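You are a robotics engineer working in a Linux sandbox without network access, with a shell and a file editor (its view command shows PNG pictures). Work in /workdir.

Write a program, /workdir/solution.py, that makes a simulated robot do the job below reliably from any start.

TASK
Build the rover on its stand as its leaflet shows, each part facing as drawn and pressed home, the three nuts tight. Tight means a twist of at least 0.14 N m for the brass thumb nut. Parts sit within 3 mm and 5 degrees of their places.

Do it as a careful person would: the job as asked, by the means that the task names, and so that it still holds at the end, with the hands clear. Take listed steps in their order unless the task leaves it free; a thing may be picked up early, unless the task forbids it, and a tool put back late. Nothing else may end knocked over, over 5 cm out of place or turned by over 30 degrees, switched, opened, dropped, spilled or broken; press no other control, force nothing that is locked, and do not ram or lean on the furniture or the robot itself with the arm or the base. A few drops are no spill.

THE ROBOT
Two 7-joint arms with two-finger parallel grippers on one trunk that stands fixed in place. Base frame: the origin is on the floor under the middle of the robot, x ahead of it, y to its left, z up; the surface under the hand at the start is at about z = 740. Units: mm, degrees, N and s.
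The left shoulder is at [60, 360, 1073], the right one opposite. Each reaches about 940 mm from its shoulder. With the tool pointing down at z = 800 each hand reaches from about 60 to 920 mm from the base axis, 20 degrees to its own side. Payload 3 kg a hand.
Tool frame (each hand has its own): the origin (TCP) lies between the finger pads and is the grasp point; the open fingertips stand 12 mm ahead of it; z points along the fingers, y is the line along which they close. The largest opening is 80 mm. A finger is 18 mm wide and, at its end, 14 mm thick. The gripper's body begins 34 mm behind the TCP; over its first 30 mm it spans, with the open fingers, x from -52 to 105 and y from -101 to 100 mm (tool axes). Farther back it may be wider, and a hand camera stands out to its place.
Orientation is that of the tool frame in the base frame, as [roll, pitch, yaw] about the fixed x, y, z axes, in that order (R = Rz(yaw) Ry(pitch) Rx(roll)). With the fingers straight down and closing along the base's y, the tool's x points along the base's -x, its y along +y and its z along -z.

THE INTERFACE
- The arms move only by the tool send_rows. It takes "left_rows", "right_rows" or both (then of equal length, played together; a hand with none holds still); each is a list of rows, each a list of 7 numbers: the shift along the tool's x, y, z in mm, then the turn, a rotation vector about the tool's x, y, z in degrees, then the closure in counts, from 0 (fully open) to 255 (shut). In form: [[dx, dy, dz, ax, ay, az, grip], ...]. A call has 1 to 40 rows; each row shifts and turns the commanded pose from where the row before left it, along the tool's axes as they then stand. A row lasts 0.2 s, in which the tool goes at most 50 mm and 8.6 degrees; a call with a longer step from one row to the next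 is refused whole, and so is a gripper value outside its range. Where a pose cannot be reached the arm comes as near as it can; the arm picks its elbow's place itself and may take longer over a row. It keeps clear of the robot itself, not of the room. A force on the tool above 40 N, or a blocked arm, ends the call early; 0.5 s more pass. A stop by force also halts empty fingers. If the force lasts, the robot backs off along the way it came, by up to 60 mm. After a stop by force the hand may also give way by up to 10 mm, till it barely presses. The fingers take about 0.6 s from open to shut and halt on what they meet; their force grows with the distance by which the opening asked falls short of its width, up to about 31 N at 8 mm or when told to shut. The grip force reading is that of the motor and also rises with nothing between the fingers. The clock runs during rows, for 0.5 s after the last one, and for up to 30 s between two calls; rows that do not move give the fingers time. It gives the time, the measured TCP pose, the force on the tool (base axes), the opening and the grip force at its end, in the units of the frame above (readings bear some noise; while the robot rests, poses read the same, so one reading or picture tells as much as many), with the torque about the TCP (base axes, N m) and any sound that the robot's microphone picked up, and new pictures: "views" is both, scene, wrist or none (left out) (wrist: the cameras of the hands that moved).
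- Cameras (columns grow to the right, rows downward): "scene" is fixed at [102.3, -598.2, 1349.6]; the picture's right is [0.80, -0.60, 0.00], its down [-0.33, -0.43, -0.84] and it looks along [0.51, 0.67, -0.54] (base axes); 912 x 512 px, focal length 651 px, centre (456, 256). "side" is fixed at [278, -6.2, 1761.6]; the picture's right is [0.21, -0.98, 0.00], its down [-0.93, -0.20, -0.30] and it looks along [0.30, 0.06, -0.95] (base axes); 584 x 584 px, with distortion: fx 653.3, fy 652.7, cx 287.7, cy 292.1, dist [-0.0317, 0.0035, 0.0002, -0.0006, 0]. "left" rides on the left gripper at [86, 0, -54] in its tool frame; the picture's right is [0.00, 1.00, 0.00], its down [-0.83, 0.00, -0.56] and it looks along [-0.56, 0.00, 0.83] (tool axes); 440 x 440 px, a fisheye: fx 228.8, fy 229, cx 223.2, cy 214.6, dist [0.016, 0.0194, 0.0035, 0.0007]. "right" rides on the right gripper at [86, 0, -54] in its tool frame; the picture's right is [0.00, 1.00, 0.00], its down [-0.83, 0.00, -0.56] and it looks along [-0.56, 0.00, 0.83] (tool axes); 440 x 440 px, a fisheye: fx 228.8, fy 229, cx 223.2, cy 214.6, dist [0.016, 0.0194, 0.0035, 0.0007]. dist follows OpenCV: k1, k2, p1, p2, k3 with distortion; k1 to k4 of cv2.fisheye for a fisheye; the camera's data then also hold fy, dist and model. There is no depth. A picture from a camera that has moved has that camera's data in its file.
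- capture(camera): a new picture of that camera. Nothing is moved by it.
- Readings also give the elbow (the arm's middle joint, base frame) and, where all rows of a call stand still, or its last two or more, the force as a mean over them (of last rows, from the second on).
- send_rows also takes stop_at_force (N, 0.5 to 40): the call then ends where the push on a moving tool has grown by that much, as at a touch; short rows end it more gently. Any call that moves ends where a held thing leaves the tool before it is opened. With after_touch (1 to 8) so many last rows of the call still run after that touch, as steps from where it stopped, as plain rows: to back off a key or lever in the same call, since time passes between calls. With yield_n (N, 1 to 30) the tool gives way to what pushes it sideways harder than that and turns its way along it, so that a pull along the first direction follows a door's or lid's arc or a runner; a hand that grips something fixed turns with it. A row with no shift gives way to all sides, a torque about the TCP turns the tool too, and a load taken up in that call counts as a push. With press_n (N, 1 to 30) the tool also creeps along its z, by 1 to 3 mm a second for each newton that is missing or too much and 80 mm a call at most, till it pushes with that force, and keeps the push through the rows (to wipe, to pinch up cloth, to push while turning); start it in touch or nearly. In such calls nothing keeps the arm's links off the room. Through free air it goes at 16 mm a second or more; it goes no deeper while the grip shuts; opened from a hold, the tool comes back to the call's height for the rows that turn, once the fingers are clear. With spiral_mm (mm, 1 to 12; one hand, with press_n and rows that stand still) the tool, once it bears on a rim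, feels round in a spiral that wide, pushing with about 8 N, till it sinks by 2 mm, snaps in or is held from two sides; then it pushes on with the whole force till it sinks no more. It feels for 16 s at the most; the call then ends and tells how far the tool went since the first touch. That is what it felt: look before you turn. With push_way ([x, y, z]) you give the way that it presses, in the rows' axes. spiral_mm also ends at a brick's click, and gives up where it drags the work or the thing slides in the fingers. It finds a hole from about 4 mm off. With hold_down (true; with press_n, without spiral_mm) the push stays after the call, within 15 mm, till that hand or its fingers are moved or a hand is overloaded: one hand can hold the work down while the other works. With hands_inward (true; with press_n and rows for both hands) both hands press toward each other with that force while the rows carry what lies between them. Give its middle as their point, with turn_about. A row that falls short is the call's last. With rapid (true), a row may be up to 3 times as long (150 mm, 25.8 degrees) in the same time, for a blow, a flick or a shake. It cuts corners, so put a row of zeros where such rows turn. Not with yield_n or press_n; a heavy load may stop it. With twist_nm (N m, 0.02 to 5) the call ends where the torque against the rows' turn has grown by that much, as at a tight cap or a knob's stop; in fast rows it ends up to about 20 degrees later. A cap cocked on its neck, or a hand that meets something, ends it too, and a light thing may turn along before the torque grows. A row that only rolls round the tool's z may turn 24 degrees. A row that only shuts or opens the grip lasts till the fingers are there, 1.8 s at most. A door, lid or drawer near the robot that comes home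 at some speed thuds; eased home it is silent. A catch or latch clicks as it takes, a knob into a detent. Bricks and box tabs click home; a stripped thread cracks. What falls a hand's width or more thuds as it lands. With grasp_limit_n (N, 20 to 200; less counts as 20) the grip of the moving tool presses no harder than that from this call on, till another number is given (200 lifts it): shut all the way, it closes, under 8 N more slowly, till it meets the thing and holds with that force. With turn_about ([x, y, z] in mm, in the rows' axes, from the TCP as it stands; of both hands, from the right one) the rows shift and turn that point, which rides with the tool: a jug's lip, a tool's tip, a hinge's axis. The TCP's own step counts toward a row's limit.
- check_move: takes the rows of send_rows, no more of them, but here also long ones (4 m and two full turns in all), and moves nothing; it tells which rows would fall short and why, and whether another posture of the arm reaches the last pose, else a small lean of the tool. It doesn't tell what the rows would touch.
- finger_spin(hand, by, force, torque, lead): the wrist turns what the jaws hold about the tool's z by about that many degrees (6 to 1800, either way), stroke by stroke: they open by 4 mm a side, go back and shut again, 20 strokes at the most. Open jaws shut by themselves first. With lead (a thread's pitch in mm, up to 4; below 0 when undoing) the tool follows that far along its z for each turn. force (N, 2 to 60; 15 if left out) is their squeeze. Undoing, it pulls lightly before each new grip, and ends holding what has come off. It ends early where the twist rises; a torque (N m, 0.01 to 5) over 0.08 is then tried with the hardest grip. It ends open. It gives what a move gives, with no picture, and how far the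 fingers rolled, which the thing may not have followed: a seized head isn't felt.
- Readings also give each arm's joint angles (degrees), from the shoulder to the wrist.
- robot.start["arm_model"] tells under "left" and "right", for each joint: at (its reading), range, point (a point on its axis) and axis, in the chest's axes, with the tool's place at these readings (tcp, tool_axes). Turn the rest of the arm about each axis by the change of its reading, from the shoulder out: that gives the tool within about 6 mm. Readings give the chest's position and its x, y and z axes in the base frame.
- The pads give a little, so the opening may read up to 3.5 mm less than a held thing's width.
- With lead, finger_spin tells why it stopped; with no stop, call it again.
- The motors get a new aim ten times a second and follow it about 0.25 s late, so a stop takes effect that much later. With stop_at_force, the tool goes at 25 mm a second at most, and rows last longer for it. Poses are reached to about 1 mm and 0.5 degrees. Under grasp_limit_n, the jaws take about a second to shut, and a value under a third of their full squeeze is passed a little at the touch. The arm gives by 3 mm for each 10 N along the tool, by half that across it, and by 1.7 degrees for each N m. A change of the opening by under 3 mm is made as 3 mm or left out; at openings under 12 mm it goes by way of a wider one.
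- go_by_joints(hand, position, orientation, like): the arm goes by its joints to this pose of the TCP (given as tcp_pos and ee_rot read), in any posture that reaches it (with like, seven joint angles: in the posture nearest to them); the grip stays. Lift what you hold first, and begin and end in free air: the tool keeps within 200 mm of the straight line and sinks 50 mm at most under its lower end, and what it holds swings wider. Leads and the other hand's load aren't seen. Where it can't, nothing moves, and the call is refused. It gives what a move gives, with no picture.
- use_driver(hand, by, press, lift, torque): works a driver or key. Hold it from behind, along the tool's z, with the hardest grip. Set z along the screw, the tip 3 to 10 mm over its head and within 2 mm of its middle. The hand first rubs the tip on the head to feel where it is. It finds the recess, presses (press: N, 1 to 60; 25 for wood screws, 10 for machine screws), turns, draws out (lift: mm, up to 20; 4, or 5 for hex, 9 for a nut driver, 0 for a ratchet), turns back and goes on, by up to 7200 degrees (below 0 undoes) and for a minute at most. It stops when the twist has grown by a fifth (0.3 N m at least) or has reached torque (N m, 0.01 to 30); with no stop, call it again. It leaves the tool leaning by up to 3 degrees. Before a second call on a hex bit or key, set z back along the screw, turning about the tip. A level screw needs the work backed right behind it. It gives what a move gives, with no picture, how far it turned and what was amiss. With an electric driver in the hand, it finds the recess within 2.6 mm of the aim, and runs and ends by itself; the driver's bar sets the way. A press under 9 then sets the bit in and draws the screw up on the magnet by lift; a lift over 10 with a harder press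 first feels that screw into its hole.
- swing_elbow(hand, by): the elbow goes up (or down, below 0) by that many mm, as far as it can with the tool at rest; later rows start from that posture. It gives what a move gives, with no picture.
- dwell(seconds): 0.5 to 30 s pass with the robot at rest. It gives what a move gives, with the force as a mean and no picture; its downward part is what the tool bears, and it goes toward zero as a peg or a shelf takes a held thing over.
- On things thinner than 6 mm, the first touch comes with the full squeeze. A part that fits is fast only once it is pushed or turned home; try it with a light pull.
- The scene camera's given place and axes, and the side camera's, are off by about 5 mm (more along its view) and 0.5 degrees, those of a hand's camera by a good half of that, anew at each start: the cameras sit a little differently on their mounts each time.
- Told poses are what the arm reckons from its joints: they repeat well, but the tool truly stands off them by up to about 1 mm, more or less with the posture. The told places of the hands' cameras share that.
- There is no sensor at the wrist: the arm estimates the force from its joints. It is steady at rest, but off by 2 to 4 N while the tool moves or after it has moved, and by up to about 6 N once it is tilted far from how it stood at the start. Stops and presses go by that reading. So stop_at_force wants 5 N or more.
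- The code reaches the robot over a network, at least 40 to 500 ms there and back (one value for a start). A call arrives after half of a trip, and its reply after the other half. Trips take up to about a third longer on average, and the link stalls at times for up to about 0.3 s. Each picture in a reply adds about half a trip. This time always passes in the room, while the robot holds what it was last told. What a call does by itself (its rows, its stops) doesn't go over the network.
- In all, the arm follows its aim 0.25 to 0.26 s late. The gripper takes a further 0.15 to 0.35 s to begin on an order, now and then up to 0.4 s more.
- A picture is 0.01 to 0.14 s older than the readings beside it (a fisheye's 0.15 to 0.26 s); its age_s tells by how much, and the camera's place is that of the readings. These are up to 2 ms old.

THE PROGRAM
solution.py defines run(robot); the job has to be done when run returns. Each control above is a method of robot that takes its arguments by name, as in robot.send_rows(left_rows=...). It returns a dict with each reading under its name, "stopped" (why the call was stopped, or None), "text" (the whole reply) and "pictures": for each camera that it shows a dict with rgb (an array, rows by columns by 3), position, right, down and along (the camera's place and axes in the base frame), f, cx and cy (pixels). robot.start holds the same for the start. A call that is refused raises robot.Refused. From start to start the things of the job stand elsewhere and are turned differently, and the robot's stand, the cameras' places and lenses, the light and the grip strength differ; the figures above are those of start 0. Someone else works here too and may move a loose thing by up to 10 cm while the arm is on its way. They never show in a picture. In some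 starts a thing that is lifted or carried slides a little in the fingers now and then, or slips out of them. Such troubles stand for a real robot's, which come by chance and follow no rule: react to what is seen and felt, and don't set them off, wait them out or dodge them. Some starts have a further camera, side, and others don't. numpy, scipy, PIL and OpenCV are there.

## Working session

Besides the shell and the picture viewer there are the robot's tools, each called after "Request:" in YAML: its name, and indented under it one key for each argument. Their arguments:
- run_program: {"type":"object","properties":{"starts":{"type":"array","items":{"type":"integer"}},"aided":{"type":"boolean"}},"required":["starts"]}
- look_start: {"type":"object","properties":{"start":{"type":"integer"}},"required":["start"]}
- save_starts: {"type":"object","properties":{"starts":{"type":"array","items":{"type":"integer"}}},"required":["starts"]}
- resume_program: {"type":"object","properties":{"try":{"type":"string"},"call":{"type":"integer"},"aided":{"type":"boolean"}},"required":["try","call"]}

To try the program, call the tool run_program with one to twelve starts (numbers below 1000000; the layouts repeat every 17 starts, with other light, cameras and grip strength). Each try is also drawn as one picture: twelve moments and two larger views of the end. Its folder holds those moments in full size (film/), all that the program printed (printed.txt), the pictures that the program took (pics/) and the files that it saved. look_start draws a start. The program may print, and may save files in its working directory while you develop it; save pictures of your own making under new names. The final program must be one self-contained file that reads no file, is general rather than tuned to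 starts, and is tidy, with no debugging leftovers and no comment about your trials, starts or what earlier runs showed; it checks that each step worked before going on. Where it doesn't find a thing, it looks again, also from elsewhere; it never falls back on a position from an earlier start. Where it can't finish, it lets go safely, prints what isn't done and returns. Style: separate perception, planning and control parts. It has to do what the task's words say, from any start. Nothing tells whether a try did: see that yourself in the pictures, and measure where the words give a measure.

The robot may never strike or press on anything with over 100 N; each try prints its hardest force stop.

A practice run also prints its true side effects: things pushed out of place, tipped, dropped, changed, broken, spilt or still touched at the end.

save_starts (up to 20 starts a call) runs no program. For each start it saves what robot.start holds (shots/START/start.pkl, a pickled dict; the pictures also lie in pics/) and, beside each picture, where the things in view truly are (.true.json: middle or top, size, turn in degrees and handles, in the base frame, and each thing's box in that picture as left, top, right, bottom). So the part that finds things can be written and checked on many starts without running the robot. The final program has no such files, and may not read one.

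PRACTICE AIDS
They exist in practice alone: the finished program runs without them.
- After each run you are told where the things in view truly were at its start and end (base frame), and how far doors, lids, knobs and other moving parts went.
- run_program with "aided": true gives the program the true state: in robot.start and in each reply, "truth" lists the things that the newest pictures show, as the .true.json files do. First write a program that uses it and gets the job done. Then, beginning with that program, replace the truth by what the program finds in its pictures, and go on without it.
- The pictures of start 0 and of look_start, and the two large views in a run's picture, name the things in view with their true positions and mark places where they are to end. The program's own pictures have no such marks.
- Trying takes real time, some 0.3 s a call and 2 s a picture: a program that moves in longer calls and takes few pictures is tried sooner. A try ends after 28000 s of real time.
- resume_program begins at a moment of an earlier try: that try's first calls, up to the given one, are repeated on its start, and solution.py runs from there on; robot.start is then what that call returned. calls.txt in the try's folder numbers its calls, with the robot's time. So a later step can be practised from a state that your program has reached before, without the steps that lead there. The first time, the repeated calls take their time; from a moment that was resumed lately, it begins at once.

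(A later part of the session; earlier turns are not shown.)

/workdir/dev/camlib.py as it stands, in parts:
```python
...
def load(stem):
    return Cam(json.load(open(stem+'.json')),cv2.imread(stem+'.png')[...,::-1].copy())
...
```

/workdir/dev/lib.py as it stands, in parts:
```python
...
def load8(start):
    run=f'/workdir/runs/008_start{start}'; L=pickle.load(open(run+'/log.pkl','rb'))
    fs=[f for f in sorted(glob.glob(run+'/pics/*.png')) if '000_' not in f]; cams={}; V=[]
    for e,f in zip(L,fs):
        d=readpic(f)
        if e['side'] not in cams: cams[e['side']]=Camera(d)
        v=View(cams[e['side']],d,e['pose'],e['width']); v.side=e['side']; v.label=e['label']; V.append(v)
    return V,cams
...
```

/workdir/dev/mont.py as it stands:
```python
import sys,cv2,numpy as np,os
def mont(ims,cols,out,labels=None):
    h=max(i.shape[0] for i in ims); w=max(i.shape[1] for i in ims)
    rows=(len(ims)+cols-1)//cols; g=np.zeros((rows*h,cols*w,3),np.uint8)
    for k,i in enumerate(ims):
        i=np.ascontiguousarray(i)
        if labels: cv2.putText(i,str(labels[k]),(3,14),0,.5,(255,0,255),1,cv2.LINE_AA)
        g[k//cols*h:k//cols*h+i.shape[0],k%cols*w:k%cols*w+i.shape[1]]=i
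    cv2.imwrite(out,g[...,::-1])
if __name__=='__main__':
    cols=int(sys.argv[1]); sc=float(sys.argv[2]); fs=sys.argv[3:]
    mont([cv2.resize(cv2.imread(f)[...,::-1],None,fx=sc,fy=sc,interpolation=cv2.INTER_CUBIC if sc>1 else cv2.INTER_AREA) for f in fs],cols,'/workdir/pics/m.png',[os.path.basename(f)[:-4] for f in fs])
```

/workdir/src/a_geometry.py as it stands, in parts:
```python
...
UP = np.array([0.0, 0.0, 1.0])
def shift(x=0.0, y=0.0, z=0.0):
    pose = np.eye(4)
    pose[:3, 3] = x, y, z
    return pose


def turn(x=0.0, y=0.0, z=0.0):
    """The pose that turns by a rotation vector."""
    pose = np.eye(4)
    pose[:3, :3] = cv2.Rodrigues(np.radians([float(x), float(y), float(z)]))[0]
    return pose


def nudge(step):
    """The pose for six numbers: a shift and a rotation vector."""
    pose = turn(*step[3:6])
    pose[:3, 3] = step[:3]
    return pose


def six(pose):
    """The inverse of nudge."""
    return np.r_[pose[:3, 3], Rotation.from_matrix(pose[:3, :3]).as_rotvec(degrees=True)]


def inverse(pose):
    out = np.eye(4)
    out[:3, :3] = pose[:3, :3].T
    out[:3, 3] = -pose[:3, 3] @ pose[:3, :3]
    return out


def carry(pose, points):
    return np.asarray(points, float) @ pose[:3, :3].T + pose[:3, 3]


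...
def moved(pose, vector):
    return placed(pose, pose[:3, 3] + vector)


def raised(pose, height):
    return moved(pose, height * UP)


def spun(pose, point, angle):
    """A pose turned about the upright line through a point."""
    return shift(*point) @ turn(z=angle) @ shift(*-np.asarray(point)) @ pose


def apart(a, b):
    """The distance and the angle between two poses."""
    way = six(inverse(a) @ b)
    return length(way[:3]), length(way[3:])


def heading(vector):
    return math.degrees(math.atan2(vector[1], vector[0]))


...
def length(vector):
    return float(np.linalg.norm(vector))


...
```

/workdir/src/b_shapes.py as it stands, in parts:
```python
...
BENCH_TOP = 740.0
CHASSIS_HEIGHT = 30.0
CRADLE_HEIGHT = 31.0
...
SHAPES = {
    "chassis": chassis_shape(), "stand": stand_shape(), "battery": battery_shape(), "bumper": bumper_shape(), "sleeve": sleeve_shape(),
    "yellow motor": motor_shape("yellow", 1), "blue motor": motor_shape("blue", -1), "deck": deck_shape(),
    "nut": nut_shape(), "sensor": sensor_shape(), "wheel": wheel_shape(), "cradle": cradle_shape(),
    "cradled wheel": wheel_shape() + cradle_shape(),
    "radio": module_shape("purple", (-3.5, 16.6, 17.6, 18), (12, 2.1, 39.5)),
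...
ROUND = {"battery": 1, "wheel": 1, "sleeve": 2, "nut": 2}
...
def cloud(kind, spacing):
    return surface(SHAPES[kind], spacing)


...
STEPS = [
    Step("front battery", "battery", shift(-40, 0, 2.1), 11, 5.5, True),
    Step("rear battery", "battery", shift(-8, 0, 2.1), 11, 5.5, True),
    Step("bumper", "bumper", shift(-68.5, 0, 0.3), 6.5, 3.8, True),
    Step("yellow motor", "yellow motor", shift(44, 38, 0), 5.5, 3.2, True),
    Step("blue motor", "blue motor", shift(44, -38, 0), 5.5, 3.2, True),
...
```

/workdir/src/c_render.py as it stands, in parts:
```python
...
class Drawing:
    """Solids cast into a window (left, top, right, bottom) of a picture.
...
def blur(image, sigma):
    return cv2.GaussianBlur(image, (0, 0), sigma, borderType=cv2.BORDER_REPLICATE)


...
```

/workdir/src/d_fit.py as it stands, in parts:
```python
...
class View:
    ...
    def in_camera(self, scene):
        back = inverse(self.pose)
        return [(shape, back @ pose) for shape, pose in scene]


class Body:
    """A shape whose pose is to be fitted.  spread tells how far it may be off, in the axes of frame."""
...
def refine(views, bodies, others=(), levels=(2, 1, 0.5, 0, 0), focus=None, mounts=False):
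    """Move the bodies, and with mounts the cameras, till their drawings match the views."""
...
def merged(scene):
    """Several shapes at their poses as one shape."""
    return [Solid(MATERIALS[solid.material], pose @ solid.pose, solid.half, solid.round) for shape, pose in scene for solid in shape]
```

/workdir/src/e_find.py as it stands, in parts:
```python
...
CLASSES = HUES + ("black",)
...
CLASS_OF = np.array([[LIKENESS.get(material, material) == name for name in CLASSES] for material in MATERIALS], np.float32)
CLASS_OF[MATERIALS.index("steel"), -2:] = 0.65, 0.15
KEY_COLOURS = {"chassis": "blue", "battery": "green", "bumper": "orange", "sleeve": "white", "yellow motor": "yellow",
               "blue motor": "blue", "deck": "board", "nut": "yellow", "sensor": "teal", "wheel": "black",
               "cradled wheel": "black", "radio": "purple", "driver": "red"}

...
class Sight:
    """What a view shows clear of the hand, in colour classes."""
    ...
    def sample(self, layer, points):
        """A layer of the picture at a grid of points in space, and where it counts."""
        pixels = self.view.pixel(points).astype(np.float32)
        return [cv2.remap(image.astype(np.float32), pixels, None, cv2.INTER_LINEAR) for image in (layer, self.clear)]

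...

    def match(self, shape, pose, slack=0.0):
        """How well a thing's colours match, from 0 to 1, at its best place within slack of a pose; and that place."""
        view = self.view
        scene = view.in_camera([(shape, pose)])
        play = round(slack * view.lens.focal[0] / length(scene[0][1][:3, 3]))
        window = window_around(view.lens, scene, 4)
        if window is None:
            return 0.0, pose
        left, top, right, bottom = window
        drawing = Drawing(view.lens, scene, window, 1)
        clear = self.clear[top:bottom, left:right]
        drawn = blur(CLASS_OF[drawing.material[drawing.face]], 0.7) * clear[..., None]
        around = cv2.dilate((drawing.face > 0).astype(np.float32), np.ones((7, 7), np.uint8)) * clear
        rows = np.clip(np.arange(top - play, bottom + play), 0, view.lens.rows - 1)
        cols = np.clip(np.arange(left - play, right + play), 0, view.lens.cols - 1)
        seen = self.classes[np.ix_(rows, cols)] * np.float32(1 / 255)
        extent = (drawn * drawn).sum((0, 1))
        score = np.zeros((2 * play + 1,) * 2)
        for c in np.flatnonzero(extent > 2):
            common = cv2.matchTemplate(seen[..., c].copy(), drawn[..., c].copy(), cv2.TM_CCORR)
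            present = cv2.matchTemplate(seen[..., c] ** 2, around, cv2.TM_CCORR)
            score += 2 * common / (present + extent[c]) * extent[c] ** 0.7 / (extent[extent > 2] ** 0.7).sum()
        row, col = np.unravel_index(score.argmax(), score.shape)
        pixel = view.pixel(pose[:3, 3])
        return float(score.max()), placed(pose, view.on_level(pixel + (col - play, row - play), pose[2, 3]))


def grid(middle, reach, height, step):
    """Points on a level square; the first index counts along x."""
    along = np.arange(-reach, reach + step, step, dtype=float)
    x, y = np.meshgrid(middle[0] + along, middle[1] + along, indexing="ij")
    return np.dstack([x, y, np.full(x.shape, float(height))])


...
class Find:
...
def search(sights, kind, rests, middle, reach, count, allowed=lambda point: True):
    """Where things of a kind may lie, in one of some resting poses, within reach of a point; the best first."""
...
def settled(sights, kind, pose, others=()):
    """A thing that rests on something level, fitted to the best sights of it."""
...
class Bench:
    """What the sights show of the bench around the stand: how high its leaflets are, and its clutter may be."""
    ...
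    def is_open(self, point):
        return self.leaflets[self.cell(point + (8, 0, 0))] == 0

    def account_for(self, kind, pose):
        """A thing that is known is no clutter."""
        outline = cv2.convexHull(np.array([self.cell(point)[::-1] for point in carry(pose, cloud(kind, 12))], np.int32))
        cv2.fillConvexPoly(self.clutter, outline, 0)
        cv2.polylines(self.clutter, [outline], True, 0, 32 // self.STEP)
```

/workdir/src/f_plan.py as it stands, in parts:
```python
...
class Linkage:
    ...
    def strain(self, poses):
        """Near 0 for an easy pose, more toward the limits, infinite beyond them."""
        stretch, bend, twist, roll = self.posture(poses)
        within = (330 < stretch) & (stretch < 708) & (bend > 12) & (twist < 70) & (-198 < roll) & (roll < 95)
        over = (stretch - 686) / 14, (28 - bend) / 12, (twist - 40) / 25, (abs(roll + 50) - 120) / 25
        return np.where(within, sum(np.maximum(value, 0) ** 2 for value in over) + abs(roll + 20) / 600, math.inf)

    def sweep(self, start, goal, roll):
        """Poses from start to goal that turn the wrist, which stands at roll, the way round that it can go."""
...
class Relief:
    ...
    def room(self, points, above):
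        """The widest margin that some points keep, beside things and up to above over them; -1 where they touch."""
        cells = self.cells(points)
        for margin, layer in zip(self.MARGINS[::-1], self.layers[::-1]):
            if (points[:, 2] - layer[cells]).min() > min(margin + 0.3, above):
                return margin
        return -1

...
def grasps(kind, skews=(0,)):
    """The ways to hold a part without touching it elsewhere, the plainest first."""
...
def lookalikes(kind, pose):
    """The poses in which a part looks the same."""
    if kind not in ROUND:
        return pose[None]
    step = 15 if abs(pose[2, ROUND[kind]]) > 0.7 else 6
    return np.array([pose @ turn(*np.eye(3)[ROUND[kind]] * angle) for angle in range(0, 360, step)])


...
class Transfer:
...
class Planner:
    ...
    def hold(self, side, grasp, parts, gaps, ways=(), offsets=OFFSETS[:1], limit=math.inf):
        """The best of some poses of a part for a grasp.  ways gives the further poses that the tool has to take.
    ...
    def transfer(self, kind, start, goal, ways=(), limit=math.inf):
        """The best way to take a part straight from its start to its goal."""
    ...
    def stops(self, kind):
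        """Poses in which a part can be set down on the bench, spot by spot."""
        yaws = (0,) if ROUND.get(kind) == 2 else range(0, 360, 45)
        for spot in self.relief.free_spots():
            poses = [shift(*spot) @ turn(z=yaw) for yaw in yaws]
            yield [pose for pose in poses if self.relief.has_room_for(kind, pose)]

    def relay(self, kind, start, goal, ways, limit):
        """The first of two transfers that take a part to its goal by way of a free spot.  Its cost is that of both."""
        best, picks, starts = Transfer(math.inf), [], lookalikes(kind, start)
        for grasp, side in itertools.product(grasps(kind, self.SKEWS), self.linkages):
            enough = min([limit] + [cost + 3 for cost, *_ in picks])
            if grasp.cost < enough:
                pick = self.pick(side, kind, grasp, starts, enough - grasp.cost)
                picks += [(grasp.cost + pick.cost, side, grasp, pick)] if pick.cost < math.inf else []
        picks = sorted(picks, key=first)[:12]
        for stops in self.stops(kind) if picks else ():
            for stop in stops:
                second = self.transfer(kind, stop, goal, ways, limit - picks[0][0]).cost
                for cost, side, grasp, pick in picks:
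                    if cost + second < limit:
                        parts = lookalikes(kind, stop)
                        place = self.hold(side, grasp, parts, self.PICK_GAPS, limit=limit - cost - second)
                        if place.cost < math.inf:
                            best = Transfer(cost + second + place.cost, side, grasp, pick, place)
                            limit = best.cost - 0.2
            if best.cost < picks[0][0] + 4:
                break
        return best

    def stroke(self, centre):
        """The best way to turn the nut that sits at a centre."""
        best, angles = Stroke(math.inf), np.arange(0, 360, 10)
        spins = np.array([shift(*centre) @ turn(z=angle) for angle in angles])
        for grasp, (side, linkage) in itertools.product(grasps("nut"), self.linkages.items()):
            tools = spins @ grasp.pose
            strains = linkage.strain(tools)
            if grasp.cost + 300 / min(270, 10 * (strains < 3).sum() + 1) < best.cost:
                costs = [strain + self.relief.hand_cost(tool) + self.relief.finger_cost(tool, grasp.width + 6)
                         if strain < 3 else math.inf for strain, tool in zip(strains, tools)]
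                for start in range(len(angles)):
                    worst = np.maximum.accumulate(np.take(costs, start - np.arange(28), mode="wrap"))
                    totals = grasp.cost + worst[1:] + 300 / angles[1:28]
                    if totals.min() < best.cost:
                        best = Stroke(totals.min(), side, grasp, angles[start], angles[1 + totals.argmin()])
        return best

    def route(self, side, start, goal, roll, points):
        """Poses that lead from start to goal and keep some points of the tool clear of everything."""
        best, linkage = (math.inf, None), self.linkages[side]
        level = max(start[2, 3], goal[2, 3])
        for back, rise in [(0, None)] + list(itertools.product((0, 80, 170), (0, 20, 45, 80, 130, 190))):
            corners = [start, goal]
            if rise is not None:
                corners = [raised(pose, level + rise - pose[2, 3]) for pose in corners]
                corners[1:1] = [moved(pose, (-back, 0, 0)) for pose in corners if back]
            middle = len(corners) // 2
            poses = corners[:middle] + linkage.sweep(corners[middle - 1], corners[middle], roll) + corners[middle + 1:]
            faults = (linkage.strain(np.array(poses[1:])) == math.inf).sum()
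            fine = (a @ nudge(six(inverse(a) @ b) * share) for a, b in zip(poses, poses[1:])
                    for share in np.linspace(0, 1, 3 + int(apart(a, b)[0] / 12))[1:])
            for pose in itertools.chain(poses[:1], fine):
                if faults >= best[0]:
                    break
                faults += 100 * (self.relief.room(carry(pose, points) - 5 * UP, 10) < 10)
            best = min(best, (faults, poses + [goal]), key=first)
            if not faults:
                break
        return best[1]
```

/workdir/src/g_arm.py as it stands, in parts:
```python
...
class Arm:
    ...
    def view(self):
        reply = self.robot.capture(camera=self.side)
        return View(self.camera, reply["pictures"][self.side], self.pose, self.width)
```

View /workdir/pics/m.png

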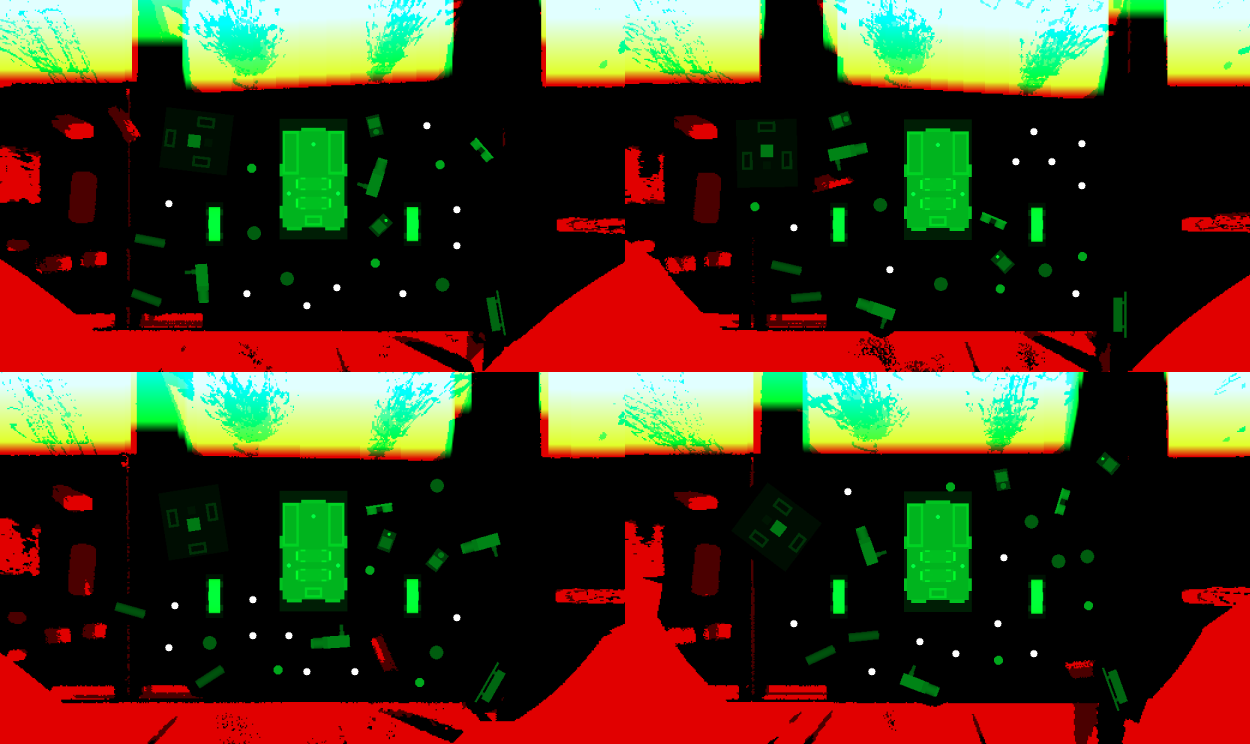

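```bash
cd /workdir; python3 - <<'E'
p='src/f_plan.py'; s=open(p).read()
old=s[s.index('    def relay('):s.index('        for stops in self.stops(kind) if picks')]
new='''    def picks(self, kind, start, limit=math.inf):
        """The best ways just to lift a part, as transfers without a place."""
        picks, starts = [], lookalikes(kind, start)
        for grasp, side in itertools.product(grasps(kind, self.SKEWS), self.linkages):
            if grasp.cost < limit:
                pick = self.pick(side, kind, grasp, starts, limit - grasp.cost)
                if pick.cost < math.inf:
                    picks.append(Transfer(grasp.cost + pick.cost, side, grasp, pick))
                    limit = min(limit, picks[-1].cost + 2.5)
        return sorted(picks, key=price)[:12]

    def relay(self, kind, start, goal, ways, limit=math.inf):
        """The first of two transfers that take a part to its goal by way of a free spot.  Its cost is that of both."""
        best, picks = Transfer(math.inf), self.picks(kind, start, limit)
'''
s=s.replace(old,new)
old=s[s.index('        for stops in self.stops(kind) if picks'):s.index('    def stroke(')]
new='''        for count, stops in enumerate(self.stops(kind) if picks else ()):
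            for stop in stops:
                second = self.transfer(kind, stop, goal, ways, limit - picks[0].cost).cost
                for leg in picks:
                    cost = leg.cost + second
                    if cost < limit:
                        place = self.hold(leg.side, leg.grasp, lookalikes(kind, stop), self.PICK_GAPS, limit=limit - cost)
                        if place.cost < math.inf:
                            best = Transfer(cost + place.cost, leg.side, leg.grasp, leg.pick, place)
                            limit = best.cost - 0.2
            if best.cost < picks[0].cost + 2 + 1.5 * count:
                break
        return best

'''
s=s.replace(old,new)
old=s[s.index('    def route('):]
new='''    def route(self, side, start, goal, roll, points):
        """Legs, each a list of poses, that lead from start to goal and keep some points of the tool clear of everything."""
        best, linkage = (math.inf, None), self.linkages[side]
        level = max(start[2, 3], goal[2, 3])
        for back, rise in [(0, None)] + list(itertools.product((0, 80, 170), (0, 20, 45, 80, 130, 190))):
            corners = [start, goal]
            if rise is not None:
                corners = [raised(pose, level + rise - pose[2, 3]) for pose in corners]
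                corners[1:1] = [moved(pose, (-back, 0, 0)) for pose in corners if back]
            legs, middle = [[pose] for pose in corners + [goal]], len(corners) // 2
            legs[middle] = linkage.sweep(corners[middle - 1], corners[middle], roll)
            poses = sum(legs[:-1], [])
            faults = (linkage.strain(np.array(poses[1:])) == math.inf).sum()
            fine = (a @ nudge(six(inverse(a) @ b) * share) for a, b in zip(poses, poses[1:])
                    for share in np.linspace(0, 1, 3 + int(apart(a, b)[0] / 12))[1:])
            for pose in itertools.chain(poses[:1], fine):
                if faults >= best[0]:
                    break
                faults += 100 * (self.relief.room(carry(pose, points) - 4 * UP, 10) < 10)
            best = min(best, (faults, legs), key=first)
            if not faults:
                break
        log('route faults', best[0], 'back', back, 'rise', rise) if best[0] else 0  #dev
        return best[1]
'''
s=s.replace(old,new)
open(p,'w').write(s)

p='src/e_find.py'; s=open(p).read()
s=s.replace('''    def match(self, shape, pose, slack=0.0):''','''    def match(self, shape, pose, slack=0.0, others=()):''')
s=s.replace('''        drawing = Drawing(view.lens, scene, window, 1)
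        clear = self.clear[top:bottom, left:right]
        drawn = blur(CLASS_OF[drawing.material[drawing.face]], 0.7) * clear[..., None]
        around = cv2.dilate((drawing.face > 0).astype(np.float32), np.ones((7, 7), np.uint8)) * clear
''','''        drawing = Drawing(view.lens, scene + view.in_camera(others), window, 1)
        own = drawing.owner[drawing.face] == 0
        clear = self.clear[top:bottom, left:right] & (own | (drawing.face == 0))
        drawn = blur(CLASS_OF[drawing.material[drawing.face]] * own[..., None], 0.7) * clear[..., None]
        around = cv2.dilate(own.astype(np.float32), np.ones((7, 7), np.uint8)) * clear
''')
open(p,'w').write(s)
E
cat > src/e_work.py <<'E'
# ----------------------------------------------------------------------------
# Perception: what is known of the workplace, and how pictures bring it up to date
# ----------------------------------------------------------------------------


def resting_pose(kind):
    return shift(z=BENCH_TOP + CRADLE_HEIGHT * (kind == "wheel"))


def covers(kind, pose, point, margin):
    """Whether a point lies over a thing."""
    level = spun(pose, pose[:3, 3], -heading(pose[:3, 0]))
    outline = carry(level, cloud(kind, 12))[:, :2]
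    point = carry(level @ inverse(pose), point)[:2]
    return bool((outline.min(0) - margin < point).all() and (point < outline.max(0) + margin).all())


def hub_outward(sights, pose):
    """A wheel's pose, turned round if its hub is seen on the other face."""
    vote = 0.0
    for sight in sights:
        eye = carry(inverse(pose), sight.view.pose[:3, 3])
        face = carry(pose @ shift(y=9.5 * np.sign(eye[1])) @ turn(x=90), grid((0, 0), 9, 0, 1.5))
        orange, clear = sight.sample(sight.classes[..., CLASSES.index("orange")], face)
        vote += np.sign(eye[1]) * (eye[1] / length(eye) ** 2) ** 2 * clear.min() * (min(orange.mean() / 255, 0.2) - 0.08)
    return pose @ turn(z=180) if vote > 0 else pose


def find_chassis(sight, middle):
    finds = search([sight], "chassis", [shift(z=BENCH_TOP + CHASSIS_HEIGHT)], middle, 400, 1)
    log('chassis', [(round(f.score, 2), f.pose[:3, 3]) for f in finds])  #dev
    return finds[0].pose if finds and finds[0].score > 0.6 else None


class Workplace:
    """The rover as far as it is built, and the things around it."""

    BIG_TO_SMALL = "deck", "bumper", "yellow motor", "blue motor", "wheel", "battery", "sensor", "radio", "driver", "nut", "sleeve"
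    LIKELY, SURE = 0.55, 0.66

    def __init__(self, sights, close_views, guess):
        """Fitting the chassis and its stand to views from several sides also tells how the cameras are mounted."""
        guess = settled(sights, "chassis", guess).pose
        bodies = [Body(SHAPES[kind], guess, (5, 5, 0.05, 0.02, 0.02, 3)) for kind in ("chassis", "stand")]
        refine(close_views, bodies, levels=(4, 3, 2, 2, 1, 1, 0.5, 0.5, 0, 0, 0), mounts=True)
        self.chassis, self.stand = (body.pose for body in bodies)
        self.bench = Bench(sights, self.stand[:3, 3])
        self.bench.account_for("stand", self.stand)
        self.fitted, self.loose, self.cradles, self.impostors = [], [], [], []

    def seat(self, step):
        return self.chassis @ step.seat

    def scene(self, without=None, fitted=None):
        """Kinds and poses of all known things."""
        parts = [(step.kind, self.seat(step)) for step in (self.fitted if fitted is None else fitted)]
        return [("stand", self.stand), ("chassis", self.chassis)] + parts + self._unbuilt(without)

    def _unbuilt(self, without):
        return [("cradle", pose) for pose in self.cradles] + [(find.kind, find.pose) for find in self.loose if find is not without]

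    def _shapes_near(self, pose, scene):
        return [(SHAPES[kind], other) for kind, other in scene if length(other[:3, 3] - pose[:3, 3]) < 170]

    def _rover(self):
        shape = merged([(SHAPES["chassis"], np.eye(4))] + [(SHAPES[step.kind], step.seat) for step in self.fitted])
        return Body(shape, self.chassis, (0.8, 0.8, 0.4, 0.05, 0.05, 0.6))

    def _note_rover(self, body):
        self.chassis = shift(*body.pose[:2, 3], self.chassis[2, 3]) @ turn(z=heading(body.pose[:3, 0]))

    def missing(self, kind):
        needed = sum(step.kind == kind and step not in self.fitted for step in STEPS)
        return needed - sum(find.kind == kind for find in self.loose)

    def take_stock(self, sights, middle, reach, width=350):
        """Search some sights for the parts whose places aren't known, up to width on either side of the stand."""
        def allowed(point):
            x, y, _ = carry(inverse(self.stand), point)
            return (x > -260 and abs(y) < width and self.bench.is_open(point)
                    and not any(covers(name, pose, point, 5) for name, pose in known)
                    and all(name != kind or length((point - pose[:3, 3])[:2]) > 20 for name, pose in self.impostors))

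        for kind in self.BIG_TO_SMALL:
            count = self.missing(kind)
            known = [("chassis", self.chassis)] + [(find.kind, find.pose) for find in self.loose]
            shape = "cradled wheel" if kind == "wheel" else kind
            finds = search(sights, shape, [resting_pose(kind)], middle, reach, count, allowed) if count > 0 else []
            log('stock', kind, [(round(float(f.score), 2), f.pose[:2, 3].round().tolist(), round(heading(f.pose[:3, 0]))) for f in finds]) if count > 0 else 0  #dev
            for find in finds[:count]:
                if find.score > self.LIKELY:
                    self._add(kind, find, sights)

    def _add(self, kind, find, sights):
        pose = hub_outward(sights, find.pose) if kind == "wheel" else find.pose
        self.loose.append(Find(kind, pose, find.score))
        self.bench.account_for(find.kind, pose)
        if kind == "wheel":
            self.cradles = [other for other in self.cradles if apart(pose, other)[0] > 30] + [pose]

    def confirm(self, find, view, spread=6):
        """Fit a loose part to a close view.  Tells how well it matches there."""
        shape, sight = SHAPES[find.kind], Sight(view)
        others = self._shapes_near(find.pose, self.scene(find))
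        guess = sight.match(shape, find.pose, spread, others)[1] if spread > 2 else find.pose
        body = Body(shape, guess, (spread, spread, 0, 0, 0, 2 * spread), shift(*guess[:3, 3]))
        refine([view], [body], others, (2, 1, 1, 0.5, 0, 0))
        score = sight.match(shape, body.pose, 1.0, others)[0]
        log('confirm', find.kind, score, six(inverse(find.pose) @ body.pose)[[0, 1, 5]]); keep('confirm', view, [(shape, body.pose)] + others)  #dev
        if score > self.SURE:
            find.pose = hub_outward([sight], body.pose) if find.kind == "wheel" else body.pose
        return score > self.SURE

    def in_hand(self, view, kind, guess, play):
        """A held part's pose in the tool's frame, and how well it matches.  It may have slid along the pads by play.

        Where the rover is near, its place is taken from the same view."""
        shape, frame = SHAPES[kind], view.tool @ shift(z=7)
        part = Body(shape, view.tool @ guess, (play / 2, 0.3, play, 0.4, 4 * play, 0.8), frame)
        near = length(frame[:2, 3] - self.chassis[:2, 3]) < 125 and frame[2, 3] > self.chassis[2, 3]
        others = self._shapes_near(frame, [("stand", self.stand)] + self._unbuilt(None) if near else self.scene())
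        bodies = [part] + [self._rover()] * int(near)
        refine([view], bodies, others, (3, 2, 1, 1, 0.5, 0, 0))
        if near:
            log('  rover', bodies[1].step)  #dev
            self._note_rover(bodies[1])
        score = Sight(view).match(shape, part.pose, 0.5)[0]
        log('in hand', kind, score, part.step); keep('hand', view, [(b.shape, b.pose) for b in bodies] + others)  #dev
        return inverse(view.tool) @ part.pose, score

    def off_seat(self, views, step):
        """How far a part is seen from its seat, as six numbers, and how well it matches there."""
        shape, rover = SHAPES[step.kind], self._rover()
        middle = self.seat(step) @ shift(*cloud(step.kind, 12).mean(0))
        part = Body(shape, self.seat(step), (0.7, 0.7, 3, 1, 1, 0) if step.kind == "nut" else (1.5, 1.5, 1.5, 3, 3, 3), middle)
        others = self._shapes_near(middle, [("stand", self.stand)] + self._unbuilt(None))
        refine(views, [part, rover], others, (3, 2, 1, 1, 0.5, 0, 0))
        self._note_rover(rover)
        score = max(Sight(view).match(shape, part.pose, 0.5, [(rover.shape, rover.pose)])[0] for view in views)
        error = six(inverse(rover.pose @ step.seat) @ part.pose)
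        log('seat', step.name, score, error, 'rover', rover.step); keep('seat', views[-1], [(shape, part.pose), (rover.shape, rover.pose)] + others)  #dev
        return error, score
E
cat > dev/t_stock.py <<'E'
exec(open('/workdir/dev/lib.py').read())
def log(*a): pass
for st in [int(a) for a in sys.argv[1:]]:
    V,cams=load8(st); T=pickle.load(open(f'/workdir/dev/true8_{st}.pkl','rb')); t=time.time()
    V=[v for v in V if not v.label.startswith('close') and v.label!='cal3']; SS=[Sight(v) for v in V]
    g=None
    for s in SS:
        if s.view.label=='over' and g is None: g=find_chassis(s,(700,0))
    W=Workplace(SS,[v for v in V if not v.label.startswith('survey')],g); W.take_stock(SS,W.stand[:3,3],380); o=[]
    for f in W.loose:
        m=[six(inverse(p)@f.pose) for kk,p in T if kk==f.kind and length(p[:3,3]-f.pose[:3,3])<20]
        if not m and f.kind!='bumper': o.append(f'FALSE {f.kind} {f.score:.2f} {carry(inverse(W.stand),f.pose[:3,3]).round()}')
        elif m and (length(m[0][:3])>2 or abs(m[0][5])*(ROUND.get(f.kind)!=2)>5 or f.kind=='wheel'): o.append(f'{f.kind} {f.score:.2f} {m[0][[0,1,5]].round(1)}')
    print(st,six(W.chassis)[[0,1,5]],len(W.loose),o,f'[{time.time()-t:.1f}s]')
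E
(python3 dev/t_stock.py 2 4 7 8 9 > /tmp/a.txt 2>&1 &  python3 dev/t_stock.py 12 13 14 22 > /tmp/b.txt 2>&1; wait); cat /tmp/a.txt /tmp/b.txt | cut -c1-250
```

```text
2 [779.99 -19.36   0.06] 17 ['wheel 0.91 [ 0.4 -0.5 -0.3]', 'wheel 0.91 [ 0.1 -0.5  0.1]'] [24.6s]
4 [ 679.49 -119.64    0.11] 17 ['wheel 0.91 [ 0.2 -1.  -0.1]', 'wheel 0.90 [ 0.3 -0.4  0. ]'] [25.6s]
7 [729.59 -69.49   0.11] 17 ['wheel 0.92 [ 0.5 -0.4  0.2]', 'wheel 0.90 [ 0.5 -0.4 -0.2]'] [23.8s]
8 [679.64  30.62  -0.15] 17 ['wheel 0.91 [-0.5 -1.3 -1.1]', 'wheel 0.89 [-0.8 -0.5 -0.2]', 'FALSE sleeve 0.67 [-259.   71.  -30.]'] [23.5s]
9 [780.79  30.33   0.37] 17 ['wheel 0.92 [ 0.1 -0.5  0.2]', 'wheel 0.89 [0.  0.6 0.2]'] [18.3s]
12 [779.72 -69.3    0.01] 17 ['wheel 0.92 [ 0.4 -0.2  0.1]', 'wheel 0.91 [ 0.6 -0.3 -0.5]'] [25.5s]
13 [680.65  30.23  -0.14] 17 ['wheel 0.91 [-0.1 -1.3 -0.4]', 'wheel 0.91 [ 0.6 -0.8  0.1]', 'sensor 0.82 [-1.9  0.7 -0.1]', 'FALSE sleeve 0.70 [-232.  341.  -30.]'] [23.3s]
14 [680.96 -69.81   0.12] 17 ['wheel 0.91 [-0.6 -0.5 -0.1]', 'wheel 0.90 [-0.3 -0.9 -0.7]'] [24.3s]
22 [730.39 -69.93  -0.13] 17 ['wheel 0.92 [ 0.3 -0.1  0.1]', 'wheel 0.91 [ 0.2 -0.2 -1. ]', 'FALSE sleeve 0.66 [-231.  264.  -30.]'] [24.5s]
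```

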